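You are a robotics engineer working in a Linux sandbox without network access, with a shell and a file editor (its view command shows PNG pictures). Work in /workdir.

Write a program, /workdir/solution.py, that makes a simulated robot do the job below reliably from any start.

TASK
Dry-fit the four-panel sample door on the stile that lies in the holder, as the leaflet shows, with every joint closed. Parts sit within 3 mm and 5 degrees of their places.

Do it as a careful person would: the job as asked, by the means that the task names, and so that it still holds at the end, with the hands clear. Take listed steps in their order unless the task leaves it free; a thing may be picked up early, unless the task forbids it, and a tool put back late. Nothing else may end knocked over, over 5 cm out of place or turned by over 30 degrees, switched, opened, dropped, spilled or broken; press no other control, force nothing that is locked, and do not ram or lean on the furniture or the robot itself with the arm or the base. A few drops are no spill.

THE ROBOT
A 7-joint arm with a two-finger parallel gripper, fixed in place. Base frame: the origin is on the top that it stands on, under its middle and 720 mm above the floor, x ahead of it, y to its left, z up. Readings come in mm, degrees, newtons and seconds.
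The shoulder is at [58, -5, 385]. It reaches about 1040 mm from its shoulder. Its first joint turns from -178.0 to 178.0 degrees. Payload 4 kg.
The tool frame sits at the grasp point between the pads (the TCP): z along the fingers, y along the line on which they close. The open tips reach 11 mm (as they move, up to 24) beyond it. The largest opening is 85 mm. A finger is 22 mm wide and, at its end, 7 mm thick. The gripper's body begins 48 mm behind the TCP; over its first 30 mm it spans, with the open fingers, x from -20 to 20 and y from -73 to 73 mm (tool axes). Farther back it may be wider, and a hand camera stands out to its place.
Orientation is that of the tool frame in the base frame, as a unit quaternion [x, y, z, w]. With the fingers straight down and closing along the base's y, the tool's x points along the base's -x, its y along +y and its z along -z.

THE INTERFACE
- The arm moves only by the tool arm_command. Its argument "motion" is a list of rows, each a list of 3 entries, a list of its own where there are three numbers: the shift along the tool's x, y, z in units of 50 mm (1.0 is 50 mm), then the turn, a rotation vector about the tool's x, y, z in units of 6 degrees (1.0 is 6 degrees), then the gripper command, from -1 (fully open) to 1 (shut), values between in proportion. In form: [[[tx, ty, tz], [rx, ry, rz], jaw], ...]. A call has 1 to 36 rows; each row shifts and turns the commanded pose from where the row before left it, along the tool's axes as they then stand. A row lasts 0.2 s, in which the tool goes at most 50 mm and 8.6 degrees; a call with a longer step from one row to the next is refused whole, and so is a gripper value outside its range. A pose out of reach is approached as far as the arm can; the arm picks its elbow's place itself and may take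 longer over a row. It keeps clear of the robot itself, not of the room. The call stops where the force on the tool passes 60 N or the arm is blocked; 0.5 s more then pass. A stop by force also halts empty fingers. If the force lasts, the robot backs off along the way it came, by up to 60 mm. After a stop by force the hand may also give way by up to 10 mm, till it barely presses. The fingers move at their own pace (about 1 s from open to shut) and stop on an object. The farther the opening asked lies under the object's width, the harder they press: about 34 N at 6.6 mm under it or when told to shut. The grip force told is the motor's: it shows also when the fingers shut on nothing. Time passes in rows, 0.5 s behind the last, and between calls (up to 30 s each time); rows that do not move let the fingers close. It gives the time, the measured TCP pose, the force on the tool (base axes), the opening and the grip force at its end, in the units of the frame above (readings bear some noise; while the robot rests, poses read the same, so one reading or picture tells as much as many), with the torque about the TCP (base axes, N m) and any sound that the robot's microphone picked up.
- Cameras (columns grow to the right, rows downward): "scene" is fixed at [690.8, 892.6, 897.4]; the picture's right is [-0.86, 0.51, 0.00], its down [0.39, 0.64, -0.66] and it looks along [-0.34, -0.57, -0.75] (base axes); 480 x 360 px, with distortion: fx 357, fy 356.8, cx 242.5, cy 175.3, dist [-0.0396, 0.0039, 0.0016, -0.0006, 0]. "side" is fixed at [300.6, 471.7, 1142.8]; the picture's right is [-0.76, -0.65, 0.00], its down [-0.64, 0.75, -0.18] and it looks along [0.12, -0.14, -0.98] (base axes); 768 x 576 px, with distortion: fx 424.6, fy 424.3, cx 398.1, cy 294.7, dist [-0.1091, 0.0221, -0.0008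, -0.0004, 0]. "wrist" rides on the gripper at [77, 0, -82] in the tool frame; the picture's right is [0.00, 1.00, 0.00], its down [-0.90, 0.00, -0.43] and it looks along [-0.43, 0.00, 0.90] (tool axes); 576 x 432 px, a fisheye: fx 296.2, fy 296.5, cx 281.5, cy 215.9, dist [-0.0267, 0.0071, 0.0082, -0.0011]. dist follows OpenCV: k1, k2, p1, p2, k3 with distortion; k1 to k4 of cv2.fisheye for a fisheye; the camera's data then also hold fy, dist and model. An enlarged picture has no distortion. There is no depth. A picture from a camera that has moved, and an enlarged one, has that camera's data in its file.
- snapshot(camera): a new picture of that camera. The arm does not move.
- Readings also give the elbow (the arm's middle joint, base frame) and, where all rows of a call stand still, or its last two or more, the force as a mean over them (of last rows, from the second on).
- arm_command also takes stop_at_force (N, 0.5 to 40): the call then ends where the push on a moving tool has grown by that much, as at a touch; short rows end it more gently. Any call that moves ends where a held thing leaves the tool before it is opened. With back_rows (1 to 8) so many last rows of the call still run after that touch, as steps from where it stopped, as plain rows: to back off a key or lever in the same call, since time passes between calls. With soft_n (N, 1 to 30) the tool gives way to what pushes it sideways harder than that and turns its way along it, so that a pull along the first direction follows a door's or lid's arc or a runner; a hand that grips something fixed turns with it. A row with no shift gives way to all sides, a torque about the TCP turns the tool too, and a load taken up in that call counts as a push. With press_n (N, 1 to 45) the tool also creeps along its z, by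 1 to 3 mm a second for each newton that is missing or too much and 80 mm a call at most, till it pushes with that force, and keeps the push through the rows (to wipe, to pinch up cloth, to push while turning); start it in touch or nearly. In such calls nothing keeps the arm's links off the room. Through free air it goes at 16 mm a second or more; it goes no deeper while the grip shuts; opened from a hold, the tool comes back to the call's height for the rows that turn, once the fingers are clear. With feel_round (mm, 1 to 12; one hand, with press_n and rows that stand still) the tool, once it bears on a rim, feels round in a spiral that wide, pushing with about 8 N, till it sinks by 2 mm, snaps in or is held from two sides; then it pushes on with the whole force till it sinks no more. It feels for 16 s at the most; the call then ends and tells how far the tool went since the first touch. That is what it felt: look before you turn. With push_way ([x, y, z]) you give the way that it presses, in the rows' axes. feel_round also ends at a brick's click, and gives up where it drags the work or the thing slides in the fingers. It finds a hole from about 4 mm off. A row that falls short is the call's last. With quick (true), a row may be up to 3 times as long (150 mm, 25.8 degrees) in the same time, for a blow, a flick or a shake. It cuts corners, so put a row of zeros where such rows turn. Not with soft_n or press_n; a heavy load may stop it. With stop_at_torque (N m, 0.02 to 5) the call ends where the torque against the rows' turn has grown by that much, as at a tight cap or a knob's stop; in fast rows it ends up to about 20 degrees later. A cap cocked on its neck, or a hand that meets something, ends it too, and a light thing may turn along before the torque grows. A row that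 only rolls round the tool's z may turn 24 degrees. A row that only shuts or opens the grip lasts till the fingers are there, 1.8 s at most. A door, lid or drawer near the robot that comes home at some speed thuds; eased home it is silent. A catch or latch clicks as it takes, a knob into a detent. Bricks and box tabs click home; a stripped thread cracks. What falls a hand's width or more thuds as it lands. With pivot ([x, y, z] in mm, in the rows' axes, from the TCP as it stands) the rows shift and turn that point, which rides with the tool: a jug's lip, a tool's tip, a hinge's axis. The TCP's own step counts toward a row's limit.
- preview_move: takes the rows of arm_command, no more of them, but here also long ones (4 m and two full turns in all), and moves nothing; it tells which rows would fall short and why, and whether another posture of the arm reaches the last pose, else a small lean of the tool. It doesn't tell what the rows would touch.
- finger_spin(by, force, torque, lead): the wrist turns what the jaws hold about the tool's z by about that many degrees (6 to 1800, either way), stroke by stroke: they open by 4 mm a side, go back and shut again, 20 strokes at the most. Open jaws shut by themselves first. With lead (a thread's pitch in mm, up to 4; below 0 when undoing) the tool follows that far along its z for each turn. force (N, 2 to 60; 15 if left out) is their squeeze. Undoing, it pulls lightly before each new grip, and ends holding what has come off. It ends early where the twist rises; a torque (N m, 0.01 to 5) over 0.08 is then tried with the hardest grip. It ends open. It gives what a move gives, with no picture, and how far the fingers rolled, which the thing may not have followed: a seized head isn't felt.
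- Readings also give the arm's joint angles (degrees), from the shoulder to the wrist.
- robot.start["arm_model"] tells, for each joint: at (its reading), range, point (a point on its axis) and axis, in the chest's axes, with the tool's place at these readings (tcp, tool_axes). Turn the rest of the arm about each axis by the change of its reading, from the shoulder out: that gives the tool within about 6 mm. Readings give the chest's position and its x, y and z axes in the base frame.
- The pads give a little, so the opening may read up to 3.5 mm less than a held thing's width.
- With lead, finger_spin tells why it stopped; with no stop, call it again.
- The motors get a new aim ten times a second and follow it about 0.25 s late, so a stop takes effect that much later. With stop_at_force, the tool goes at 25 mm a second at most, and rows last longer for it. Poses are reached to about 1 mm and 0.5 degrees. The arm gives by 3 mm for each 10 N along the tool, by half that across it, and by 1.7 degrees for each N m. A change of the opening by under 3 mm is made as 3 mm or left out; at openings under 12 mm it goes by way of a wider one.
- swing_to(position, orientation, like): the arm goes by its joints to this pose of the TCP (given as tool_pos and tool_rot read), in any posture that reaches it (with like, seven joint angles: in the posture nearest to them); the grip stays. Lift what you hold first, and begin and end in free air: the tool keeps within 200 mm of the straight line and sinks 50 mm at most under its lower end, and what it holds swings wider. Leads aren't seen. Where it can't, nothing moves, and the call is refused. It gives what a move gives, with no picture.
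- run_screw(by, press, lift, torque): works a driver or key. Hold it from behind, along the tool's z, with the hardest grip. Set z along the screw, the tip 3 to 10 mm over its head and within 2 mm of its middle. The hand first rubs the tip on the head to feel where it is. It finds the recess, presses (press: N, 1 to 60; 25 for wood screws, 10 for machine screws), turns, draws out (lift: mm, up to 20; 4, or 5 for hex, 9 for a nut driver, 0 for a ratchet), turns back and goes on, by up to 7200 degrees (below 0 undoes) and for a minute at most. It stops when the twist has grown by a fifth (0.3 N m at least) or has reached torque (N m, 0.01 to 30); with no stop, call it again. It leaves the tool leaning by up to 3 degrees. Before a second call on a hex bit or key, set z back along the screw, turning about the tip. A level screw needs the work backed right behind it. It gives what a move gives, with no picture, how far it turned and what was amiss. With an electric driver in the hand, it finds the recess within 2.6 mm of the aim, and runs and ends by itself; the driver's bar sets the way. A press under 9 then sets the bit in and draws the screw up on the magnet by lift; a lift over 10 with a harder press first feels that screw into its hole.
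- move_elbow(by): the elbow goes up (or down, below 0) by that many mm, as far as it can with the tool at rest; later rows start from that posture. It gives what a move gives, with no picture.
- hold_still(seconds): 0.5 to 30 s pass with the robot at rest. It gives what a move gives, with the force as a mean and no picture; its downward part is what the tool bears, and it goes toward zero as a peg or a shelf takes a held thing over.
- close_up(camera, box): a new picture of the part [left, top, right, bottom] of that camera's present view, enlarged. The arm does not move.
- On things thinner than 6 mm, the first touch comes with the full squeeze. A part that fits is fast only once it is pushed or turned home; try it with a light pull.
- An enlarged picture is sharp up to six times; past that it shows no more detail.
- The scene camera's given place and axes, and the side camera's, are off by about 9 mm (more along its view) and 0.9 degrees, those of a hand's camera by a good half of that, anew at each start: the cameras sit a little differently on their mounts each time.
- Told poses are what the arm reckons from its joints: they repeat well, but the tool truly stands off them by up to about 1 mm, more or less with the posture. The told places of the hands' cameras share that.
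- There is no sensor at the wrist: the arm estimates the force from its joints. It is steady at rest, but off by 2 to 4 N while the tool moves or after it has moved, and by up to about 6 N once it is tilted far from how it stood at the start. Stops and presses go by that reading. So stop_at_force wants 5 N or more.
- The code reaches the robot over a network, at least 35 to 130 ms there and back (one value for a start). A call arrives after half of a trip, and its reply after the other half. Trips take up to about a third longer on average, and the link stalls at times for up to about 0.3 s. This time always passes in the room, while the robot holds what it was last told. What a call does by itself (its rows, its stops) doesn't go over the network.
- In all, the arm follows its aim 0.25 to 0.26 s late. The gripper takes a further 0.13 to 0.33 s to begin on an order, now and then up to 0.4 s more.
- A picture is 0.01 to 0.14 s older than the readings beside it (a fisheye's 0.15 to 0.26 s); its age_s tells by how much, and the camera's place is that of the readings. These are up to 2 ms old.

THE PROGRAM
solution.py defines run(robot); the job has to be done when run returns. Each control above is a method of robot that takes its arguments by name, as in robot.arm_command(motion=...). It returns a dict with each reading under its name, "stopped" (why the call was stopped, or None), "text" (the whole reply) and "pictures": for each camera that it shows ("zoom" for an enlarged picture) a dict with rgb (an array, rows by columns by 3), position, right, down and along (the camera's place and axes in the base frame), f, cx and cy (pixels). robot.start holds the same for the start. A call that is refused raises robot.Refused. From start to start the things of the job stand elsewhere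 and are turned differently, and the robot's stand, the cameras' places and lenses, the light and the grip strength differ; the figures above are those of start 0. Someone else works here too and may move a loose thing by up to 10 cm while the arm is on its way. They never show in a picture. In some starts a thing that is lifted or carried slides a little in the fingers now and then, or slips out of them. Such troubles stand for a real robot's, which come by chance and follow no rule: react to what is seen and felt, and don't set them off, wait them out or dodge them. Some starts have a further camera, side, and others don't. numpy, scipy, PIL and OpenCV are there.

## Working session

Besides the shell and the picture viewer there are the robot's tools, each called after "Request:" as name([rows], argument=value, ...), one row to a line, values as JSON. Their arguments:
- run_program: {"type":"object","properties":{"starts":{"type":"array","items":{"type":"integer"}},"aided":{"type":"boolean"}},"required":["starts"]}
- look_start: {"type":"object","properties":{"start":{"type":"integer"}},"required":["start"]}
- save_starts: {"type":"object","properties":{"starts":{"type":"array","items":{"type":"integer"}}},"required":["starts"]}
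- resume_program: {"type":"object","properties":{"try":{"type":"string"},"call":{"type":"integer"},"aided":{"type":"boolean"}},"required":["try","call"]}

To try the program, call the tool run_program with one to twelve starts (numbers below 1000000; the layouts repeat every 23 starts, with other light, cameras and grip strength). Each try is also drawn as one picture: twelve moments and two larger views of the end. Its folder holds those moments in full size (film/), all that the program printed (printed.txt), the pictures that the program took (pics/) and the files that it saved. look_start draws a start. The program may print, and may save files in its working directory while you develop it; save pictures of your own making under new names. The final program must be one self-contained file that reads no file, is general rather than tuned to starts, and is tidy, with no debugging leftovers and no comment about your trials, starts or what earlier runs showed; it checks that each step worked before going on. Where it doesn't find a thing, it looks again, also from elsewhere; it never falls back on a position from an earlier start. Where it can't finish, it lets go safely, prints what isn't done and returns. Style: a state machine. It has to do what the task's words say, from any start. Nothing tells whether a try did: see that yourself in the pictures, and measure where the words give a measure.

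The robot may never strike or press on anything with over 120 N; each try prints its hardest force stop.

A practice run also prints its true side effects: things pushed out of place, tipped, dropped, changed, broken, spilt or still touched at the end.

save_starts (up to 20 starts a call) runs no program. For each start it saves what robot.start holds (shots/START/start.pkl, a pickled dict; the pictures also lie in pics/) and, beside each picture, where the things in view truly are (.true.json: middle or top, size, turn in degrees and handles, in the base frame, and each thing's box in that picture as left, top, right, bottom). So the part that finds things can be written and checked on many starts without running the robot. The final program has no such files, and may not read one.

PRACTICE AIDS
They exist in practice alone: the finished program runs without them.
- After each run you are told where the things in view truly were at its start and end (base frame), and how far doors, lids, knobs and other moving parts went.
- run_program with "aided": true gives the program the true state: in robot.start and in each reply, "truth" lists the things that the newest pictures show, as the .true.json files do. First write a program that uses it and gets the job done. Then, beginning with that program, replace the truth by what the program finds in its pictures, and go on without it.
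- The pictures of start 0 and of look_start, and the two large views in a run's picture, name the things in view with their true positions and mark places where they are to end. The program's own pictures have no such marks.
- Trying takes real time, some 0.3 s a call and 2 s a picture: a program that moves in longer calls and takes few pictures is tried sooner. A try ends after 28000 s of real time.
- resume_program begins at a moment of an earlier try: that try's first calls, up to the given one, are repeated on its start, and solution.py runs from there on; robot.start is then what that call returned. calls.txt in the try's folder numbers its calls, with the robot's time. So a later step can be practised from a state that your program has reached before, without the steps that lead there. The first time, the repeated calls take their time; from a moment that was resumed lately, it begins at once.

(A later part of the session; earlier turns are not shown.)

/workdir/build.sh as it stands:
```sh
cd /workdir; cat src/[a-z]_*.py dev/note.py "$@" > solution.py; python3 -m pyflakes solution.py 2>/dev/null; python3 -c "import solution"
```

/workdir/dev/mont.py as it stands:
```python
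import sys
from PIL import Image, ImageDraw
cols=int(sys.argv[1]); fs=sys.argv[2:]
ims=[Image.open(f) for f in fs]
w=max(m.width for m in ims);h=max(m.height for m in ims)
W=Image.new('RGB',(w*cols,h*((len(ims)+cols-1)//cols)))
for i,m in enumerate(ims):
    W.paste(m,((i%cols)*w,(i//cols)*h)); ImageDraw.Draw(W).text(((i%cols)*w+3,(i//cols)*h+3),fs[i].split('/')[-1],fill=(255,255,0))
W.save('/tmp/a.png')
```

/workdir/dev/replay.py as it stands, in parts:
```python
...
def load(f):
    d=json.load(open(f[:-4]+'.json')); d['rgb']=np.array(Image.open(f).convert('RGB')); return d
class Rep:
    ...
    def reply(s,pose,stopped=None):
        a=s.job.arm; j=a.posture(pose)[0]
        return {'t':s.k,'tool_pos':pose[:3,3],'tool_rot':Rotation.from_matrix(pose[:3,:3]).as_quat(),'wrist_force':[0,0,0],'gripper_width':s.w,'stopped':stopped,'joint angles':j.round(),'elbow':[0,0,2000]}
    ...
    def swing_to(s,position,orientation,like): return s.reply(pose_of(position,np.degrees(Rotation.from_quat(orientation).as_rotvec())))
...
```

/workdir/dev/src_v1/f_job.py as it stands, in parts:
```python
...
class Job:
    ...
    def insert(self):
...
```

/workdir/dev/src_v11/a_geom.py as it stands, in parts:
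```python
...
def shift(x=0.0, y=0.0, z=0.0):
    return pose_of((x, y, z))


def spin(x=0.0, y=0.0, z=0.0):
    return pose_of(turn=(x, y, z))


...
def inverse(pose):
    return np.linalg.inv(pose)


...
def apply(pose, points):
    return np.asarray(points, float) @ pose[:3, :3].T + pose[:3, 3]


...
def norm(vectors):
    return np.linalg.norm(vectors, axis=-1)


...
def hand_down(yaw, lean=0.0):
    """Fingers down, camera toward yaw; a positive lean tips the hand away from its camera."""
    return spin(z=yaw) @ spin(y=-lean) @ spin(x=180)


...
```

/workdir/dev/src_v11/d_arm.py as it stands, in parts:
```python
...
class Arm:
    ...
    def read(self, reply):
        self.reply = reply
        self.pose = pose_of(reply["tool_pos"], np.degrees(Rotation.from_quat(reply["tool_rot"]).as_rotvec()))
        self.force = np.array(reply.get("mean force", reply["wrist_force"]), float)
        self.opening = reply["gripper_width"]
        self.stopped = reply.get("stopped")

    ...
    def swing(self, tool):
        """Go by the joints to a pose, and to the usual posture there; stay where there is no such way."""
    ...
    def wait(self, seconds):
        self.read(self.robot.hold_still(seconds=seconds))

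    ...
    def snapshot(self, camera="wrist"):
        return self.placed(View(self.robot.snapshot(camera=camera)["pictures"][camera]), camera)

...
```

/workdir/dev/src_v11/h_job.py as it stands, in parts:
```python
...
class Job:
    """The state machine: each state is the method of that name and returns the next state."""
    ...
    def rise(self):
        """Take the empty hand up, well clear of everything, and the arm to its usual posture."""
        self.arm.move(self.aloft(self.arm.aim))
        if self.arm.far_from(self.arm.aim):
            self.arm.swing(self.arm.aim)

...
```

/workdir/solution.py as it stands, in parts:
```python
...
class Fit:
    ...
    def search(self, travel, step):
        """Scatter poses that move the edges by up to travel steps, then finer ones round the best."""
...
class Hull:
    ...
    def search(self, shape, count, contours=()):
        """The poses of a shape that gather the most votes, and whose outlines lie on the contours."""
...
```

```bash
cd /workdir && cat > dev/x_head.py <<'E'
def fk(robot,q):
    m=robot.start['arm_model']; T=np.eye(4)
    for a,p,q0,q1 in zip(m['axis'],m['point'],m['at'],q):
        a=np.array(a)/norm(np.array(a)); p=np.array(p)
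        T=T@shift(*p)@spin(*(a*(q1-q0)))@shift(*-p)
    t=np.eye(4); t[:3,:3]=np.array(m['tool_axes']).T; t[:3,3]=m['tcp']
    return shift(*robot.start['chest position'])@T@t
def run(robot):
    job=Job(robot); arm=job.arm
    job.rise()
    arm.swing(shift(560,0,500)@hand_down(0))
    target=np.array([0,165,850.])
    for q in ((0,55,0,35,0,-30),(0,55,0,35,0,-110),(-40,55,0,35,0,-110),(20,70,0,25,0,-110),(50,55,0,35,0,-110),(20,45,0,20,0,-112)):
        best=None
        for r in range(-170,171,10):
            tool=fk(robot,(*q,r)); d=apply(inverse(tool@arm.camera),target)
            ang=np.degrees(np.arctan2(np.hypot(d[0],d[1]+0.15*d[2]),d[2]))
            if best is None or ang<best[0]: best=(ang,tool,(*q,r))
        ang,tool,qq=best
        try: arm.read(robot.swing_to(position=tool[:3,3].tolist(),like=list(qq),orientation=Rotation.from_matrix(tool[:3,:3]).as_quat().tolist()))
        except robot.Refused as e: print('refused',e)
        arm.wait(0.5); arm.snapshot(); print(ang,qq,arm.reply['joint angles'])
E
sh build.sh dev/x_head.py
```

```text
(no output)
```

Request:
run_program(starts=[0], aided=true)

```text
start 0: the program ran to its end; ended at 16 s after 20 calls; force stops 0; side effects: none; picture: runs/058_start0/film.png
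truly, at the start (base frame, mm): door stile middle [368.0, 292.0, 20.0], turned 93.0 degrees; wide door rail middle [223.0, -103.0, 104.0], turned 92.0 degrees; lock rail middle [423.0, -96.0, 104.0], turned 92.0 degrees; narrow door rail middle [323.0, -99.0, 104.0], turned 92.0 degrees; short raised panel middle [395.0, 632.0, 47.0], turned 101.0 degrees; short raised panel middle [277.0, 609.0, 47.0], turned 101.0 degrees; short muntin middle [433.0, 411.0, 15.0], turned 85.0 degrees; long raised panel middle [336.0, 621.0, 47.0], turned 101.0 degrees; long raised panel middle [218.0, 597.0, 47.0], turned 101.0 degrees; long muntin middle [428.0, 190.0, 15.0], turned 95.0 degrees; door stile middle [265.0, 270.0, 32.0], turned 90.0 degrees; rail block middle [323.0, -99.0, 17.0], turned 92.0 degrees
truly, at the end (base frame, mm): door stile middle [368.0, 292.0, 20.0], turned 93.0 degrees; wide door rail middle [223.0, -103.0, 104.0], turned 92.0 degrees; lock rail middle [423.0, -96.0, 104.0], turned 92.0 degrees; narrow door rail middle [323.0, -99.0, 104.0], turned 92.0 degrees; short raised panel middle [395.0, 632.0, 47.0], turned 101.0 degrees; short raised panel middle [277.0, 609.0, 47.0], turned 101.0 degrees; short muntin middle [433.0, 411.0, 15.0], turned 85.0 degrees; long raised panel middle [336.0, 621.0, 47.0], turned 101.0 degrees; long raised panel middle [218.0, 597.0, 47.0], turned 101.0 degrees; long muntin middle [428.0, 190.0, 15.0], turned 95.0 degrees; door stile middle [265.0, 270.0, 32.0], turned 90.0 degrees
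refused it found no way there; nothing moved
114.38696054562698 (0, 55, 0, 35, 0, -30, -160) [-1.1, 26.8, -1.5, 54.4, 0.5, 98.8, 0.0]
refused it found no way there; nothing moved
50.204242841121015 (0, 55, 0, 35, 0, -110, -170) [-1.1, 26.8, -1.5, 54.4, 0.5, 98.8, 0.0]
refused it found no way there; nothing moved
49.67979071277787 (-40, 55, 0, 35, 0, -110, -170) [-1.1, 26.8, -1.5, 54.4, 0.5, 98.8, 0.0]
refused it found no way there; nothing moved
46.17725549900915 (20, 70, 0, 25, 0, -110, -160) [-1.1, 26.8, -1.5, 54.4, 0.5, 98.8, 0.0]
refused it found no way there; nothing moved
50.62622945873263 (50, 55, 0, 35, 0, -110, -160) [-1.1, 26.8, -1.5, 54.4, 0.5, 98.8, 0.0]
refused it found no way there; nothing moved
44.71931614115242 (20, 45, 0, 20, 0, -112, -160) [-1.1, 26.8, -1.5, 54.4, 0.5, 98.8, 0.0]
```

```bash
cd /workdir && ls runs/058_start0/pics/*wrist.png && python3 dev/mont.py 3 $(ls runs/058_start0/pics/*wrist.png | tail -6)
```

```text
runs/058_start0/pics/000_wrist.png
runs/058_start0/pics/006_wrist.png
runs/058_start0/pics/009_wrist.png
runs/058_start0/pics/012_wrist.png
runs/058_start0/pics/015_wrist.png
runs/058_start0/pics/019_wrist.png
runs/058_start0/pics/022_wrist.png
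```

View /tmp/a.png

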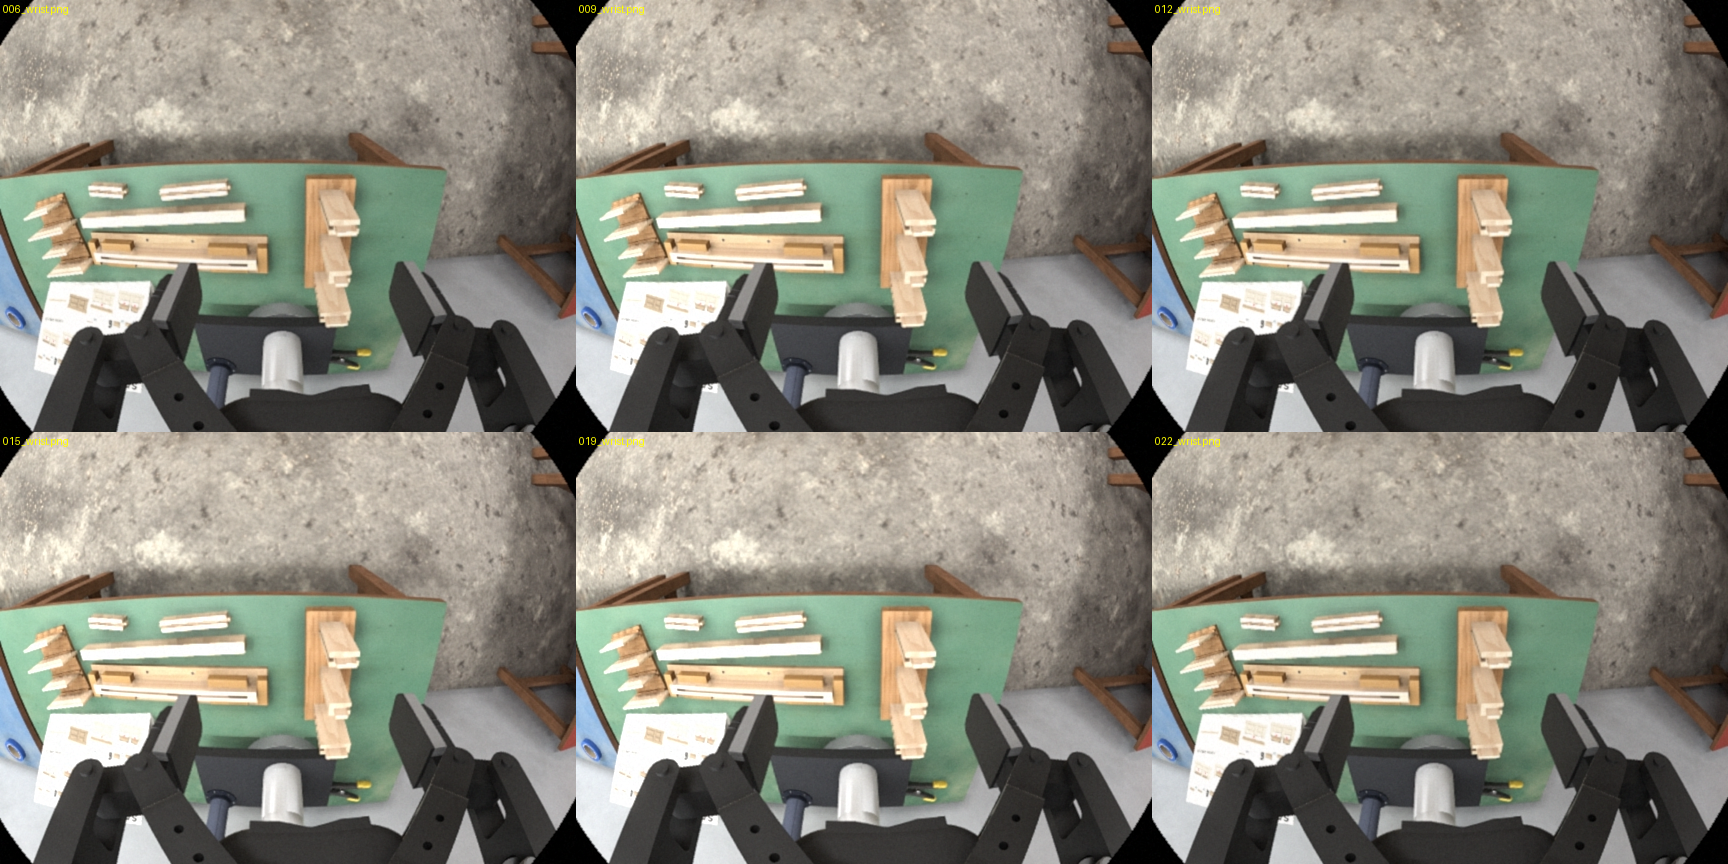

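```bash
cd /workdir && cat > dev/t80.py <<'E'
import re,glob,pickle,numpy as np,sys
sys.path.insert(0,'.')
from solution import *
s=pickle.load(open(sorted(glob.glob('shots/*/start.pkl'))[0],'rb')); m=s['arm_model']
def pts(q):
    T=shift(*s['chest position']); out=[]
    for a,p,q0,q1 in zip(m['axis'],m['point'],m['at'],q):
        a=np.array(a)/norm(np.array(a)); p=np.array(p)
        out.append(apply(T,p)); T=T@shift(*p)@spin(*(a*(q1-q0)))@shift(*-p)
    return np.array(out)
rows=[]
for f in glob.glob('runs/0[2-9]*/log.txt'):
    for l in open(f):
        g=re.search(r'\[(-?[\d.]+(?:, -?[\d.]+){6})\]',l)
        if g and (l.startswith('==') or l.startswith('swing') or l.startswith('elbow')):
            q=eval(g.group(0)); 
            if q[0]>45 and q[1]<40: rows.append((q,'blocked' in l or 'RECOVER' in l,f,l[:30]))
print(len(rows))
import matplotlib; matplotlib.use('agg'); import matplotlib.pyplot as plt
fig,ax=plt.subplots(1,2,figsize=(16,8))
E=np.array([pts(r[0])[3] for r in rows]); B=np.array([r[1] for r in rows])
ax[0].scatter(E[:,0],E[:,1],c=E[:,2],s=6); ax[0].scatter(E[B,0],E[B,1],c='r',marker='x'); ax[0].set_aspect(1); ax[0].grid()
k=E[:,0]<130
ax[1].scatter(E[k,1],E[k,2],c=E[k,0],s=8); ax[1].scatter(E[B&k,1],E[B&k,2],c='r',marker='x'); ax[1].grid()
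plt.savefig('/tmp/a.png')
for r,e in zip(rows,E):
    if e[0]<115 and e[2]>750 and e[1]>20: print(e.round(),r[0],r[1],r[2][5:-8],r[3].strip())
E
python3 dev/t80.py | sort -k2 | awk '!s[$0]++' | cut -c1-170 | head -120
```

```text
3432Traceback (most recent call last):
  File "/workdir/dev/t80.py", line 19, in <module>
    import matplotlib; matplotlib.use('agg'); import matplotlib.pyplot as plt
    ^^^^^^^^^^^^^^^^^
ModuleNotFoundError: No module named 'matplotlib'
```

```bash
cd /workdir && python3 - <<'E'
s=open('dev/t80.py').read()
a=s.index('import matplotlib'); b=s.index('for r,e in zip')
s=s[:a]+"E=np.array([pts(r[0])[3] for r in rows])\nseen=set()\n"+s[b:]
s=s.replace("if e[0]<115 and e[2]>750 and e[1]>20: print(","key=(tuple((e/12).round()),r[1])\n    if e[0]<112 and e[2]>740 and e[1]>0 and key not in seen: seen.add(key); print(")
open('dev/t80.py','w').write(s)
E
python3 dev/t80.py | tr -d '[]' | sort -n -k2 | cut -c1-170 | head -120
```

```text
3432
 73.   6. 805. 45.1, 1.9, -3.5, 114.6, 25.7, 77.9, -125.0 False 032_start33 swing   48.55    1.85    0.
 74.   7. 805. 46.4, 2.1, -1.9, 114.2, 25.5, 78.2, -124.4 False 033_start23 swing   48.54    1.94    0.
 78.  15. 805. 51.4, 3.2, -6.7, 113.5, 26.1, 78.0, -124.5 False 033_start27 swing   57.87    2.7     0.
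 69.  20. 805. 79.5, 2.8, 2.4, 117.5, 16.3, 69.6, -126.5 False 032_start33 swing   77.67    2.86    0.
 90.  25. 804. 46.7, 5.3, -0.6, 112.2, -0.1, 65.8, 0.0 False 032_start33 swing  47.63   5.09   0.   11
 86.  26. 804. 52.8, 5.1, -7.3, 99.4, 0.9, 73.6, -0.9 False 027_start24 swing 59.45  4.82  0.   99.67
 76.  40. 804. 77.1, 5.2, 38.2, 126.6, 2.0, 53.4, -130.3 False 024_start11 == ENTER short panel (step 3)
 90.  40. 803. 59.1, 6.8, -2.1, 100.8, 0.3, 60.3, -0.3 False 033_start23 swing  61.13   6.91   0.   10
 91.  41. 803. 59.0, 7.0, -2.1, 100.7, 0.3, 60.3, -0.2 False 033_start23 == CALIBRATE  28.7 59.0, 7.0,
106.  42. 801. 46.9, 8.5, 0.9, 110.3, -3.5, 61.9, -76.7 False 035_start33 swing  46.24   8.49   0.   11
 78.  44. 803. 74.8, 6.2, 15.7, 101.8, -2.4, 60.4, 2.6 False 024_start10 == CALIBRATE  14.4 74.8, 6.2,
103.  44. 801. 50.3, 8.4, 1.6, 108.8, -3.7, 63.6, -76.6 False 033_start26 swing  49.46   8.36   0.   10
 85.  45. 803. 66.7, 7.0, -3.2, 110.9, 3.9, 62.7, 76.6 False 032_start33 swing  69.63   6.98   0.   11
 93.  52. 801. 62.2, 8.4, -3.2, 111.1, 0.8, 35.2, -0.7 False 033_start23 swing  65.34   8.46   0.   11
 79.  53. 802. 75.6, 7.8, -8.9, 101.1, 13.9, 74.8, -104.2 True 056_start127 swing 79.36 18.93  0.   84.99
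 99.  56. 800. 59.5, 9.4, -2.1, 97.7, 0.6, 60.8, -0.5 False 025_start1 == CALIBRATE  15.8 59.5, 9.4,
 77.  60. 801. 80.1, 8.0, 36.3, 122.0, 3.9, 58.3, -135.7 False 024_start10 == ENTER short panel (step 5)
107.  62. 799. 56.4, 10.5, 6.8, 118.0, 7.6, 61.0, 35.8 False 023_start0 == ALIGN short panel (step 5)
110.  63. 798. 55.0, 11.0, -0.4, 105.9, 3.4, 63.4, 78.1 False 032_start33 swing  55.52  11.09   0.   10
 76.  66. 800. 82.1, 8.7, 40.2, 122.1, 1.5, 58.3, -133.5 False 036_start4 == ALIGN short panel (step 5)
 83.  66. 800. 76.0, 9.0, 33.3, 123.8, 5.1, 57.2, -136.0 False 032_start33 == ENTER short panel (step 3)
 92.  69. 799. 68.8, 10.4, -2.1, 113.3, 4.1, 57.3, 76.6 False 032_start33 == CHOOSE top stile (step 6) 3
108.  70. 797. 59.3, 11.4, 10.2, 119.3, 7.0, 58.8, 36.5 False 023_start0 == ENTER short panel (step 5)
 85.  72. 799. 75.1, 10.0, 29.8, 121.4, 6.9, 60.8, -139.0 False 033_start23 == ALIGN short panel (step 3)
 98.  74. 798. 66.9, 11.0, 22.8, 124.6, 3.7, 52.2, -136.4 False 024_start11 == ALIGN short muntin (step 4)
 84.  78. 798. 77.0, 10.7, 31.7, 120.8, 6.7, 61.2, -138.4 False 031_start31 == ALIGN short panel (step 3)
 95.  78. 797. 69.4, 11.8, -2.5, 104.3, 3.9, 64.4, 78.2 False 032_start33 swing  71.61  11.66   0.   10
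 89.  80. 797. 74.5, 11.2, 29.9, 122.1, 6.4, 59.1, -138.8 False 033_start23 == ENTER short panel (step 3)
 78.  83. 797. 82.5, 11.0, 37.6, 120.6, 5.3, 60.9, -137.7 False 025_start1 == ALIGN short panel (step 3)
108.  89. 793. 64.8, 13.6, 17.9, 122.4, 7.8, 55.9, -141.8 False 023_start0 == ALIGN short muntin (step 4)
 85.  92. 795. 78.6, 12.5, 35.2, 120.9, 4.7, 60.6, -136.1 False 023_start0 == ENTER short panel (step 3)
 76.  94. 795. 84.6, 12.5, 44.0, 120.3, 2.4, 61.7, -131.7 False 054_start125 == ALIGN short panel (step 3)
110.  95. 792. 65.2, 14.5, 17.8, 124.1, 8.2, 52.9, -143.0 False 023_start0 == ENTER short muntin (step 4)
 90.  98. 793. 76.1, 13.6, 30.6, 120.3, 6.7, 61.6, -139.4 False 033_start23 == ENTER short panel (step 3)
107. 102. 791. 68.4, 15.1, 23.0, 123.8, 5.7, 53.3, -139.3 False 025_start1 == ENTER short muntin (step 4)
 96. 103. 791. 74.1, 14.5, 32.4, 126.9, -0.1, 47.4, -132.2 False 035_start50 == LOWER short panel (step 5)
 89. 110. 790. 78.5, 15.1, 38.7, 126.6, -2.9, 48.3, -128.4 False 036_start4 == LOWER short panel (step 5)
 95. 118. 787. 76.6, 16.5, 33.6, 126.1, 3.1, 50.1, -135.6 False 033_start27 == LOWER short panel (step 3)
104. 121. 786. 72.8, 17.3, 31.2, 124.5, 2.0, 52.0, -133.3 False 036_start6 == LOWER short panel (step 3)
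 88. 124. 786. 80.1, 17.2, 28.4, 108.9, -8.9, 55.8, 41.5 False 024_start9 == ALIGN long panel (step 5) 6
101. 125. 785. 74.4, 17.7, 30.1, 124.4, 4.3, 52.5, -137.4 False 023_start0 == LOWER short panel (step 3)
 93. 130. 784. 77.9, 18.6, -1.9, 85.6, 0.5, 63.7, -0.3 False 043_start91 swing 79.48 18.59  0.   85.54
104. 132. 782. 74.2, 18.8, 29.7, 123.7, 4.6, 53.2, -138.0 False 033_start23 == LOWER short panel (step 3)
 88. 136. 782. 81.3, 18.7, 42.0, 125.0, -1.9, 51.8, -128.2 False 054_start125 == LOWER short panel (step 3)
102. 142. 779. 75.5, 20.6, -2.5, 93.0, 2.9, 78.3, 10.6 False 038_start1 swing 77.33 20.38  0.   93.3
 90. 143. 780. 80.4, 20.4, -7.0, 82.8, 2.5, 77.0, 92.5 False 024_start11 == FIND_DOOR  7.9 80.4, 20.4,
 93. 146. 778. 79.5, 20.4, 31.1, 113.6, -1.1, 60.6, -138.4 False 024_start9 == ALIGN top stile (step 6) 67
 62. 148. 779. 91.4, 20.7, -4.2, 85.9, 3.6, 74.4, 65.8 False 051_start125 == FIND_DOOR  9.3 91.4, 20.7,
105. 150. 775. 75.1, 21.9, -2.9, 98.8, 48.4, 99.1, 47.0 False 032_start30 == GRASP top stile (step 6) 18
 61. 151. 778. 91.6, 21.0, -3.9, 86.5, 3.6, 73.4, 65.8 True 051_start125 swing   63.98   -0.34    0.
 89. 151. 777. 81.1, 21.5, -5.0, 88.7, 2.6, 70.5, 87.5 True 038_start11 swing   58.2    -0.05    0.
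 92. 153. 776. 80.3, 21.4, 29.8, 110.2, -4.7, 59.0, -138.9 False 023_start0 == ALIGN top stile (step 6) 65
 90. 154. 775. 80.8, 22.0, -6.4, 88.0, 2.6, 70.2, 92.4 True 024_start11 == RECOVER  3.1 80.8, 22.0, -
 90. 154. 776. 81.0, 21.9, -6.2, 88.1, 2.5, 70.1, 92.5 False 024_start11 == FIND_DOOR  0.0 81.0, 21.9,
106. 154. 774. 75.4, 22.0, 28.2, 121.3, 6.4, 56.5, -141.5 False 034_start23 == LOWER short panel (step 3)
100. 162. 771. 78.1, 22.9, 26.0, 101.3, -9.7, 58.4, -57.9 False 054_start22 elbow 4.365325963740929 78.1,
 57. 163. 773. 93.1, 22.8, -5.3, 84.0, 2.1, 73.2, 81.4 False 054_start125 == FIND_DOOR  0.0 93.1, 22.8,
 99. 163. 771. 78.6, 23.0, 26.8, 101.7, -5.5, 66.6, -140.8 False 024_start9 elbow 48.31600564856717 78.6,
 71. 167. 771. 88.0, 23.7, -14.7, 83.8, 6.1, 73.2, 76.7 False 025_start4 == FIND_DOOR  8.3 88.0, 23.7,
106. 173. 766. 76.7, 25.2, -5.5, 75.8, 2.8, 66.8, -1.9 False 034_start31 == HUNT top stile (step 6) 104
 90. 174. 767. 82.3, 24.3, 29.2, 100.3, -5.6, 66.6, -141.1 False 024_start10 elbow 56.635813232145324 82.3
111. 175. 764. 75.4, 25.7, -7.7, 75.0, 3.7, 67.4, -2.9 False 032_start33 == HUNT long panel (step 3) 10
 88. 176. 766. 83.0, 24.6, 29.2, 101.8, -5.4, 64.3, -142.8 False 024_start8 == ENTER long panel (step 5) 5
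 94. 176. 766. 80.6, 25.2, 0.7, 75.4, -0.6, 67.0, 0.7 False 027_start24 == HUNT lock rail (step 2) 421
 54. 179. 766. 93.7, 25.3, -6.2, 89.2, 2.9, 65.5, 79.6 False 020_start4 == FIND_DOOR  0.0 93.7, 25.3,
 71. 180. 765. 88.4, 25.5, -14.1, 88.5, 6.6, 66.6, 76.3 True 025_start4 == RECOVER  3.5 88.4, 25.5, -
 55. 181. 765. 93.9, 24.8, 49.1, 110.8, -13.2, 60.4, -129.1 False 024_start11 == ALIGN top stile (step 6) 66
108. 181. 762. 76.9, 26.1, 21.4, 95.7, -10.6, 60.1, 37.1 False 024_start11 == INSPECT top stile (step 6)
101. 185. 761. 79.3, 26.4, 23.7, 98.9, 1.0, 73.5, -146.9 False 043_start91 elbow 40.2785271631642 79.3,
 71. 188. 761. 88.6, 26.0, 40.2, 109.4, 3.2, 72.8, -139.9 False 035_start24 == ALIGN short panel (step 5)
102. 191. 758. 79.2, 27.3, 23.5, 99.5, 0.8, 72.0, -146.5 False 043_start91 == ENTER long panel (step 3) 4
 65. 198. 756. 90.5, 27.5, 44.2, 109.2, 0.9, 72.9, -136.6 False 033_start26 == ALIGN short panel (step 5)
 96. 198. 755. 81.5, 28.1, 28.0, 105.3, -7.6, 57.4, -141.2 False 024_start8 == LOWER long panel (step 5) 5
 97. 199. 754. 81.2, 28.3, 27.8, 104.7, -7.8, 58.5, -140.5 False 024_start10 == LOWER long panel (step 5) 6
105. 200. 752. 79.0, 28.8, 25.1, 103.8, -5.2, 61.0, -142.6 False 024_start9 == LOWER long panel (step 3) 3
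 37. 204. 752. 98.5, 28.5, 52.9, 101.6, -15.5, 68.3, -130.8 False 034_start31 == ALIGN long panel (step 5) 7
 68. 205. 752. 89.8, 28.6, 43.8, 109.8, 0.4, 71.2, -136.2 False 033_start26 == ENTER short panel (step 5)
 43. 207. 751. 96.7, 28.8, 51.7, 101.1, -16.2, 68.8, -130.5 False 038_start8 == ALIGN long panel (step 5) 1
 40. 211. 748. 97.6, 29.6, 52.3, 102.1, -16.4, 67.0, -130.1 False 034_start31 == ENTER long panel (step 5) 7
 47. 211. 749. 95.7, 29.4, 51.1, 101.9, -17.1, 67.3, -129.4 False 038_start8 == ENTER long panel (step 5) 1
 82. 216. 745. 86.0, 30.5, 38.4, 113.2, 0.0, 63.8, -138.4 False 035_start24 == LOWER short panel (step 5)
 70. 219. 744. 88.9, 31.5, -8.8, 90.2, 5.4, 58.7, 80.9 False 031_start32 == FIND_DOOR  0.0 88.9, 31.5,
100. 221. 741. 81.2, 31.8, 25.0, 89.8, -2.2, 77.7, -146.4 False 033_start34 elbow 48.07863952692719 81.2,
103. 221. 740. 80.4, 32.0, 24.8, 95.0, 3.5, 80.8, -147.4 False 041_start45 elbow 68.06205178202049 80.4,
 58. 222. 743. 91.9, 31.8, 0.6, 82.5, 28.7, 40.9, -23.7 False 029_start29 swing  91.72  31.81   0.    8
```

```bash
cd /workdir && grep -n -B14 -A14 "hold_still" runs/055_start127/calls.txt | cut -d- -f2- | tr '\n' ';'; echo; grep "== CARRY\|== ALIGN\|^elbow\|^plan" runs/054_start11/log.txt | cut -c1-200; python3 - <<'E'
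import json,glob
for f in sorted(glob.glob('/workdir/runs/055_start127/pics/*_zoom.json')):
    n=int(f.split('/')[-1][:3])
    if 200<n<300: 
        j=json.load(open(f)); print(n,[round(x) for x in j['position']],end='; ')
E
```

```text
160 291.4 s swing_to;161 293.4 s arm_command;162 293.5 s close_up;163 294.9 s arm_command;164 299.1 s arm_command;165 299.3 s close_up;166 302.6 s arm_command;167 304.6 s arm_command;168 304.8 s close_up;169 307.3 s arm_command;170 311.5 s arm_command;171 315.0 s arm_command;172 316.2 s move_elbow;173 318.0 s arm_command;174:174 320.1 s hold_still;175 322.0 s arm_command;176 324.8 s arm_command;177 324.9 s close_up;178 325.1 s close_up;179 325.3 s close_up;180 325.6 s close_up;181 325.8 s close_up;182 327.4 s arm_command;183 329.6 s arm_command;184 330.8 s arm_command;185 332.1 s arm_command;186 333.3 s arm_command;187 334.5 s arm_command;188 334.6 s close_up;
plan 2.0 [   0.    0.   58. -118.  118.   19.] 0 40.0 open 64.0 aside 0 short 0 seat [265. 450. 122.   0.   0.  90.] tilts 18.11108661309335 18.011995171387056
== CARRY narrow rail (step 2) 158.8 [-11.3, 22.9, 0.8, 130.7, 10.5, 43.2, 16.7]
== ALIGN narrow rail (step 2) 164.7 [49.3, 42.5, -11.1, 82.2, -9.0, 65.2, -54.0]
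plan 0.0 [   0.    0.   58. -112.  112.   28.] 0 50.0 open 74.0 aside 0 short 0 seat [265. 255. 122.   0.   0.  90.] tilts 27.80377335504363 28.01199439987218
== CARRY lock rail (step 2) 238.8 [-2.7, 37.0, 1.4, 106.0, 7.8, 64.1, 12.2]
== ALIGN lock rail (step 2) 242.9 [29.6, 33.6, -8.5, 106.4, -14.0, 63.5, -28.8]
plan 4.2 [   0.    0.   58. -112.  112.   28.] 0 60.0 open 84.0 aside 0 short 0 seat [266. 100. 122.   0.   0.  90.] tilts 28.21648880637797 28.01199439987218
== CARRY wide rail (step 2) 312.6 [-14.7, 23.9, 2.2, 139.4, 19.2, 43.3, 13.3]
== ALIGN wide rail (step 2) 315.9 [9.4, 27.9, -8.5, 118.7, -4.9, 61.0, -14.4]
plan 26.6 [ 25.   0.  26. 178.  -0.  23.] 1 16.0 open 32.0 aside 0 short 21 seat [265. 180.  79.  -0.   0. -90.] tilts 15.04501406197334 15.008603415810041
== CARRY short panel (step 3) 394.0 [68.1, 62.1, -0.5, 61.4, -8.0, 42.9, 28.9]
elbow 6.747989055797916 [78.4, 28.8, 25.6, 91.3, -14.0, 64.0, -47.9] None [ 0.32 -0.17  0.04 -0.28 -0.03 -0.21]
== ALIGN short panel (step 3) 404.9 [78.2, 11.6, 35.8, 119.9, 4.1, 62.2, -134.6]
plan 18.7 [ 16.   0.  26. 177.  -0.  31.] 1 16.0 open 32.0 aside 0 short 6 seat [265. 355.  79.  -0.   0. -90.] tilts 19.90402456326398 20.00860218116445
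== CARRY long panel (step 3) 494.4 [65.4, 58.0, -13.8, 76.1, 9.9, 28.3, 13.5]
elbow 19.75593829571426 [76.9, 32.3, 19.6, 88.2, -0.6, 79.0, -148.1] None [ 0.03 -0.41 -0.07  0.1   0.3  -0.09]
== ALIGN long panel (step 3) 505.3 [76.9, 32.3, 19.6, 88.2, -0.6, 79.0, -148.1]
elbow 3.439954297429267 [72.7, 36.9, 19.6, 65.0, -3.5, 92.9, -145.4] None [ 0.13  0.85  0.14  0.15  0.23 -0.11]
plan 8.2 [ 11.   0.  17. 179.  -0.  16.] 1 26.0 open 42.0 aside 0 short 0 seat [266. 180. 121.  -0.   0. -90.] tilts 9.992309598342853 10.008605846520013
== CARRY short muntin (step 4) 610.4 [50.9, 57.2, 2.1, 82.7, 6.7, 47.5, -143.1]
== ALIGN short muntin (step 4) 615.0 [49.7, 10.8, 2.9, 124.3, 8.0, 52.2, -142.2]
plan 2.7 [ 29.   0.  17. 179.   0. -19.] 1 26.0 open 42.0 aside 0 short 0 seat [265. 355. 121.   0.   0.  90.] tilts 11.971693394584392 12.008604635056876
== CARRY long muntin (step 4) 710.5 [37.1, 51.4, 1.7, 101.0, 14.1, 36.2, 39.6]
== ALIGN long muntin (step 4) 715.1 [62.0, 32.7, -5.6, 89.6, 8.6, 69.1, 19.5]
plan 1.5 [  5.   0.  26. 179.   0. -19.] 1 16.0 open 32.0 aside 0 short 0 seat [266. 180. 164.   0.   0.  90.] tilts 11.983359176287614 12.008604635056876
== CARRY short panel (step 5) 801.7 [58.9, 68.1, 0.7, 46.1, -8.6, 55.8, -142.8]
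elbow 5.941773517278193 [44.6, 31.7, -18.4, 85.1, 10.8, 65.5, -61.6] None [-0.44 -0.39 -0.43 -0.07 -0.14  0.2 ]
== ALIGN short panel (step 5) 812.2 [19.4, 13.7, -37.6, 117.1, 17.1, 63.2, 23.1]
plan 1.2 [ 24.   0.  27. 180.   0.   0.] 1 16.0 open 32.0 aside 0 short 0 seat [265. 355. 164.   0.   0.  90.] tilts 0.8053983718526949 0.014757193424470369
== CARRY long panel (step 5) 891.1 [65.1, 69.4, 0.3, 41.8, 0.2, 68.6, -153.4]
elbow 16.876474108199318 [52.3, 34.1, -17.4, 82.5, 10.4, 65.3, -35.4] None [-0.29 -0.5   0.05 -0.36  0.22  0.08]
elbow 10.018370362954897 [45.9, 24.8, -21.5, 97.7, 9.7, 59.8, 19.2] None [-0.12 -0.28  0.6  -0.47  0.   -0.01]
== ALIGN long panel (step 5) 903.8 [45.9, 24.8, -21.5, 97.7, 9.7, 59.8, 19.2]
plan 4.2 [   4.   -0.   16.   -0. -170.   -0.] 1 26.0 open 42.0 aside 0 short 0 seat [265. 270. 212.   0.   0.  90.] tilts 9.874051229953636 10.008605846520013
== CARRY top stile (step 6) 991.5 [50.7, 50.4, 3.0, 101.1, 7.2, 35.8, -144.2]
== ALIGN top stile (step 6) 995.0 [58.4, 19.6, 0.9, 109.9, 5.9, 58.6, -151.0]
206 [270, 53, 398]; 207 [270, 53, 398]; 208 [872, -202, 854]; 209 [270, 53, 398]; 210 [872, -202, 854]; 218 [268, 51, 348]; 219 [872, -202, 854]; 231 [264, 130, 379]; 232 [872, -202, 854]; 237 [205, 523, 329]; 241 [207, 521, 240]; 244 [206, 521, 180]; 247 [265, 245, 403]; 248 [265, 245, 403]; 249 [872, -202, 854]; 250 [265, 245, 404]; 251 [872, -202, 854]; 261 [266, 246, 354]; 262 [872, -202, 854]; 275 [264, 306, 379]; 276 [872, -202, 854]; 281 [432, 346, 281]; 284 [426, 295, 190]; 288 [425, 294, 129]; 292 [263, 58, 367]; 293 [263, 58, 367]; 294 [872, -202, 854]; 295 [263, 58, 367]; 296 [872, -202, 854]; 
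```

```bash
cd /workdir && grep -n "def free_spots" -A32 src/e_bench.py; grep -n "class Relief" -A32 src/*.py; grep -h "left the tool" -B3 runs/032_start33/log.txt | cut -c1-170 | head -20; grep -c "left the tool" runs/0[3-5]*/printed.txt | grep -v ":0" | tr '\n' ' '
```

```text
384:    def free_spots(self, corner):
385-        """(cost, level frame) of bare spots that hold a rectangle with this corner."""
386-        survey = self.survey
387-        taken = survey.cover([(p.shape, p.pose) for p in self.parts if p.pose is not None and p.held is None])
388-        room = survey.CELL * cv2.distanceTransform((self.level & ~taken).astype(np.uint8), cv2.DIST_L2, 5)
389-        middles = survey.grid[::4, ::4][room[::4, ::4] > 20]
390-        outline = np.array(list(itertools.product(*[np.linspace(-1, 1, 9)] * 2, [0]))) * np.abs(corner)
391-        spots = []
392-        for yaw in yaw_of(self.door) + np.arange(0, 180, 30):
393-            cells = np.clip(survey.cells(middles[:, None] + apply(spin(z=yaw), outline)[:, :2]), 0, len(room) - 1)
394-            margins = room[cells[..., 1], cells[..., 0]].min(1)
395-            costs = np.where(margins > 10, np.abs(norm(middles) - 450) / 60 + np.maximum(45 - margins, 0) / 8, np.inf)
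396-            for _ in range(4):
397-                if costs.min(initial=np.inf) < np.inf:
398-                    middle = middles[costs.argmin()]
399-                    spots.append((costs.min(), shift(*middle) @ spin(z=yaw)))
400-                    costs[norm(middles - middle) < 110] = np.inf
401-        return spots
402-
403-
404-def mortise_contrast(view, stile):
405-    """How much darker the groove is where only this way round would have mortises."""
406-    x = np.r_[np.linspace(-166, -152, 6), np.linspace(-28, -4, 10)]
407-    points = [apply(stile, np.column_stack([side * x, 0 * x, 0 * x + 12])) for side in (1, -1)]
408-    seen = view.sees(points[0], []) & view.sees(points[1], [])
409-    if not seen.any():
410-        return 0.0
411-    mortise, groove = (view.sample(view.project(p[seen]), 0.7).mean() for p in points)
412-    return float(groove - mortise)
413-
414-
415-def groove_evidence(fit, across):
416-    """Above zero if a part's one groove shows on the side where its fit has it, below zero if on the other.
src/a_geom.py:198:class Relief:
src/a_geom.py-199-    """How high things stand over each place of the bench, with a margin round them."""
src/a_geom.py-200-
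src/a_geom.py-201-    CELL, HALF, MARGIN = 5.0, 1500.0, 15.0
src/a_geom.py-202-
src/a_geom.py-203-    def __init__(self, things):
src/a_geom.py-204-        heights = np.zeros((round(2 * self.HALF / self.CELL),) * 2, np.float32)
src/a_geom.py-205-        solids = [apply(pose, solid) for shape, pose in things for solid in shape.solids]
src/a_geom.py-206-        for solid in sorted(solids, key=lambda corners: corners[:, 2].max()):
src/a_geom.py-207-            cv2.fillConvexPoly(heights, cv2.convexHull(self.cells(solid)), solid[:, 2].max())
src/a_geom.py-208-        self.heights = cv2.dilate(heights, np.ones((9, 9))) + self.MARGIN
src/a_geom.py-209-
src/a_geom.py-210-    def cells(self, points):
src/a_geom.py-211-        return np.rint((points[:, :2] + self.HALF) / self.CELL).astype(np.int32)
src/a_geom.py-212-
src/a_geom.py-213-    def lift(self, points, floor=0.0):
src/a_geom.py-214-        """By how much the points have to rise to pass over everything and over the floor."""
src/a_geom.py-215-        columns, rows = self.cells(points).T
src/a_geom.py-216-        return max(0.0, (np.maximum(self.heights[rows, columns], floor) - points[:, 2]).max())
src/a_geom.py-217-
src/a_geom.py-218-
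src/a_geom.py-219-def box(x0, x1, y0, y1, z0, z1):
src/a_geom.py-220-    return np.array(list(itertools.product((x0, x1), (y0, y1), (z0, z1))), float)
src/a_geom.py-221-
src/a_geom.py-222-
src/a_geom.py-223-def slab(length, width, z0, z1, x=0.0, y=0.0):
src/a_geom.py-224-    return box(x - length / 2, x + length / 2, y - width / 2, y + width / 2, z0, z1)
src/a_geom.py-225-
src/a_geom.py-226-
src/a_geom.py-227-def tenon(length, height, x=0.0):
src/a_geom.py-228-    """A tongue with chamfered upper and lower ends."""
src/a_geom.py-229-    half, cut = height / 2, 2 * CHAMFER
src/a_geom.py-230-    return np.vstack([slab(length, TONGUE, LEAD_IN - half, half - LEAD_IN, x),
opening 70.4 force [ 3.1  -2.85  1.42] off [ 0.58 -0.73  0.08  0.05 -0.14 -0.01]
   fit [-0.5  -0.17 -1.32  0.03  0.54 -0.02] sup [0.93 0.92 0.96 0.95 0.95 0.92] seen [13. 91.  8. 41.  7. 69.] score 0.94 #68
   in hand [-0.82  0.24 -0.57 -0.02  0.57  0.12]
SHORT [ 1.4 -0.5  0.4  0.1  0.1 -0.1] [ 0.8 -2.1 -0.5] stopped in row 7: the held thing left the tool; the commanded pose is now the measured one
--
   fit [-0.6   0.49  0.8   0.02 -0.26  0.05] sup [0.98 0.96 0.96 0.96 0.95 0.96] seen [14. 93.  8. 42.  8. 70.] score 0.97 #74
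   in hand [-0.98  0.89  0.73 -0.43 -0.49 -0.13]
== CARRY short panel (step 3) 783.1 [-30.8, 77.1, 19.1, 55.5, -10.4, 94.0, 16.0]
SHORT [125.3 792.4 134.5   2.5 -74.2  26.1] [ 1.7 -2.9 -1.2] stopped in row 9: the held thing left the tool; the commanded pose is now the measured one
--
   fit [-0.69  0.14  0.89 -0.09  0.08  0.02] sup [0.92 0.91 0.97 0.91 0.94 0.9 ] seen [14. 95.  8. 44.  9. 71.] score 0.94 #223
   in hand [-0.87  0.47  1.09 -0.34 -0.05 -0.03]
== CARRY short panel (step 5) 2127.5 [-32.2, 67.6, 0.7, 81.3, 12.2, 75.0, 10.2]
SHORT [ 32.2   0.3 -31.7   0.3   0.1  -0.1] [1.1 0.9 1.2] stopped in row 15: the held thing left the tool; the commanded pose is now the measured one
runs/031_start31/printed.txt:1 runs/032_start25/printed.txt:2 runs/032_start30/printed.txt:1 runs/032_start33/printed.txt:3 runs/033_start27/printed.txt:1 runs/034_start24/printed.txt:1 runs/034_start25/printed.txt:2 runs/034_start27/printed.txt:1 runs/034_start29/printed.txt:1 runs/035_start24/printed.txt:2 runs/035_start33/printed.txt:2 runs/035_start52/printed.txt:1 runs/036_start3/printed.txt:1 runs/036_start5/printed.txt:2 runs/038_start5/printed.txt:1 runs/044_start115/printed.txt:1 runs/044_start121/printed.txt:2 runs/054_start125/printed.txt:1 runs/055_start132/printed.txt:1 runs/055_start133/printed.txt:1 runs/056_start127/printed.txt:1 
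```

```bash
cd /workdir && cat src/f_plan.py
```

```text
# ----------------------------------------------------------------------------
# Planning: a grip that takes a part to its seat, or to a place on the way there
# ----------------------------------------------------------------------------

@dataclasses.dataclass
class Plan:
    cost: float
    grip: Grip
    place: Place
    short: float = 0.0          # how far above the place the hand has to let go
    source: np.ndarray = None   # the pose of the part that the grip refers to
    opening: float = 0.0        # of the hand as it comes down
    aside: float = 0.0          # how far off centre it comes down


class Planner:
    """Searches the grips of a part, and the places where it could be put down and taken anew."""

    MOST_TILT = 63.0
    MOST_STOPS = 3

    def __init__(self, arm, bench, part):
        self.arm, self.bench, self.part = arm, bench, part
        self.things = bench.things(part) + [(ROBOT_POSTS, np.eye(4))]
        self.onward, self.route, self.entry = map(functools.cache, (self.onward, self.route, self.entry))
        self.fitting_grips, self.any_grips, self.slight_grips = (
            sorted(grips, key=cost_of) for grips in (part.fitting_grips(), part.any_grips(), part.slight_grips()))

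    def places(self):
        return self.bench.parking_places(self.part)

    def plan(self):
        """The first leg of the way with the fewest stops from where the part is to its seat."""
        if self.bench.in_the_way(self.part, self.bench.way_in(self.part), 0):
            return None
        here = Place(0, "here", self.part.pose, np.eye(4))
        return next(filter(None, (self.route(here, stops) for stops in range(self.MOST_STOPS + 1))), None)

    def parking(self, grip):
        """Where to put the part down from the grip in which it is."""
        return next(filter(None, (self.onward(grip, stops) for stops in (1, 2))), None)

    def route(self, place, stops):
        """The best way to take the part from a place, if its seat is to come after so many stops."""
        grips = self.any_grips + self.slight_grips * (place.kind == "here") if stops else self.fitting_grips
        best = None
        for grip, twin in itertools.product(grips, range(len(self.part.twins))):
            if best and grip.cost >= (best.grip.cost + 4 if stops else best.cost):
                break
            source = place.target @ self.part.twins[twin]
            if not self.within_reach(source @ grip.pose) or (stops and not self.entry(place, twin, grip)):
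                continue
            onward = self.onward(grip, stops)
            if onward and (not best or onward.cost < best.cost) and self.entry(place, twin, grip):
                cost, opening, aside = self.entry(place, twin, grip)
                if not best or onward.cost + cost < best.cost:
                    best = Plan(onward.cost + cost, grip, onward.place, onward.short, source, opening, aside)
        return best

    def entry(self, place, twin, grip):
        """(cost, opening, how far off centre) with which the hand gets round the part, if it does."""
        source = place.target @ self.part.twins[twin]
        if self.part.has_failed(source @ grip.pose):
            return None
        options = [(abs(aside), grip.opening(2 * abs(aside)), aside) for aside in (0, 4, -4, 9, -9)]
        if place.kind == "here":
            options += [(12, min(grip.width + 5 + 2 * abs(aside), Arm.FULL_OPENING), aside) for aside in (0, 3, -3)]
        for cost, opening, aside in options:
            cost += self.hand_cost(source, grip, opening, aside, least_gap=1)
            if cost < np.inf:
                return cost, opening, aside
        return None

    def onward(self, grip, stops):
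        """The best place for a part in this grip, if the seat is to come after so many stops."""
        plans = self.stopovers(grip, stops) if stops else self.seatings(grip)
        return min(itertools.islice(plans, 4), key=cost_of, default=None)

    def seatings(self, grip):
        for place in self.bench.seats(self.part):
            if self.arm.room(raised(place.target, self.part.clear + 30) @ grip.pose) < 2:
                continue
            for short in range(0, 40, 3) if self.part.step in (3, 4) else (0,):
                cost = grip.cost + short + self.hand_cost(raised(place.target, short), grip, grip.opening())
                if cost < np.inf:
                    yield Plan(cost, grip, place, short)
                    break

    def stopovers(self, grip, stops):
        for place in self.places:
            rest = self.within_reach(place.target @ grip.pose) and self.route(place, stops - 1)
            cost = self.hand_cost(place.target, grip, grip.opening()) if rest else np.inf
            if cost < np.inf:
                yield Plan(grip.cost + place.cost + cost + rest.cost, grip, place)

    def removal(self, blocked):
        """A leg that takes the part well out of the way of some (shape, pose) things."""
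        self.places = [place for place in self.places if clearance(self.part.shape, place.target, blocked, 70) == 70]
        return self.route(Place(0, "here", self.part.pose, np.eye(4)), 1)

    def touches(self, point):
        """Tool poses in which the shut fingers stand on a point."""
        for lean, side in itertools.product((0, 12, 24, -12), (0, 180, 90, -90)):
            tips = shift(*point) @ shift(z=11 * np.sin(np.radians(abs(lean))))
            yield tips @ hand_down(yaw_of(self.bench.door) + side, lean) @ shift(z=-finger_reach(0))

    def is_free(self, tool):
        return self.within_reach(tool) and clearance(hand_shape(0), tool, self.things) > 3

    def dragging(self):
        """The tool poses between which the shut fingers would slide the part to where it can be taken."""
        slides = sorted((slide for share in (0, 0.4, -0.4, 0.75, -0.75) for slide in self.slides(share)),
                        key=operator.itemgetter(0))
        promising = (slide for slide in slides[:250] if self.can_take(slide[1]))
        for _, _, start, end in itertools.chain(promising, slides[:40]):
            for tool in self.touches(start):
                way = [shift(*step) @ tool for step in np.linspace(0, end - start, 7)]
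                if all(map(self.is_free, way)):
                    return way[0], way[-1]
        return None

    def slides(self, share):
        """(cost, final pose, start, end) for a finger that drags the part by a point along its top."""
        shape, half = self.part.shape, self.part.shape.high.max()
        along = half * self.part.pose[:3, shape.high.argmax()]
        plumb = self.part.pose[:3, 3] + share * along + np.outer(np.arange(half, -1, -1), (0, 0, 1))
        start = plumb[shape.holds(apply(inverse(self.part.pose), plumb)).argmax()]
        if not any(map(self.is_free, self.touches(start))):
            return
        things = self.bench.near(start, self.part, within=600)
        least = min(clearance(shape, self.part.pose, things), 0) - 2.5
        for yaw in yaw_of(self.bench.door) + np.arange(0, 360, 15):
            step = apply(spin(z=yaw), (20, 0, 0))
            pose, tip = self.part.pose, start
            for length in range(20, 300, 20):
                ahead = np.sign(share) * np.hypot(share, 1) * half * pose[:3, shape.high.argmax()]
                turn = np.degrees(np.cross(ahead, step)[2] / max(ahead @ ahead, 1))
                pose, tip = shift(*(tip + step)) @ spin(z=turn) @ shift(*-tip) @ pose, tip + step
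                if clearance(shape, pose, things) < least or not self.bench.is_safe(pose):
                    break
                if length >= 40:
                    final = self.part.settled(pose)
                    cost = length / 12 + max(norm(final[:2, 3]) - 650, 0) / 5 + 12 * abs(share)
                    yield cost - clearance(shape, final, things, 45), final, start, tip

    def can_take(self, pose):
        """Whether the hand would get round the part with ease, if it lay so."""
        return any(self.hand_cost(pose @ twin, grip, grip.opening(8)) < np.inf
                   for grip in self.any_grips[:24] for twin in self.part.twins)

    def within_reach(self, tool):
        return (tilt_of(tool) < self.MOST_TILT and abs(tool[2, 1]) < 0.7
                and self.arm.room(tool, withdrawn(tool, 60), raised(tool, 140)) > 2)

    def hand_cost(self, pose, grip, opening, aside=0.0, least_gap=3.0):
        """How tight it is for the hand at a part with this pose; infinite if it can't get there."""
        tool = pose @ grip.pose @ shift(y=aside)
        if not self.within_reach(tool):
            return np.inf
        opened, shut = hand_shape(round(opening)), hand_shape(round(grip.width))
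        if min(apply(tool, np.vstack(hand.solids))[:, 2].min() for hand in (opened, shut)) < 1:
            return np.inf
        limb = np.vstack([self.arm.forearm(tool), apply(tool, np.outer((0, -90, -180, -270), (0, 0, 1)))])
        distances = [shape.distance(apply(inverse(place), limb)) for shape, place in self.things]
        if min(distance[:4].min() for distance in distances) < 55:
            return np.inf
        things = [thing for thing, distance in zip(self.things, distances) if distance.min() < 130]
        gap = clearance(shut, tool, things, 5.0)
        for stand in (withdrawn(tool, back) for back in (0, 20, 55)):
            gap = clearance(opened, stand, things, gap)
            if gap < least_gap or clearance(opened, stand, [(self.part.shape, pose)], 2.0) < 1:
                return np.inf
        return (1.5 * max(4 - gap, 0) + 0.4 * max(20 - self.arm.room(tool, raised(tool, 70)), 0)
                + (max(tilt_of(tool) - 30, 0) / 12) ** 2)
```

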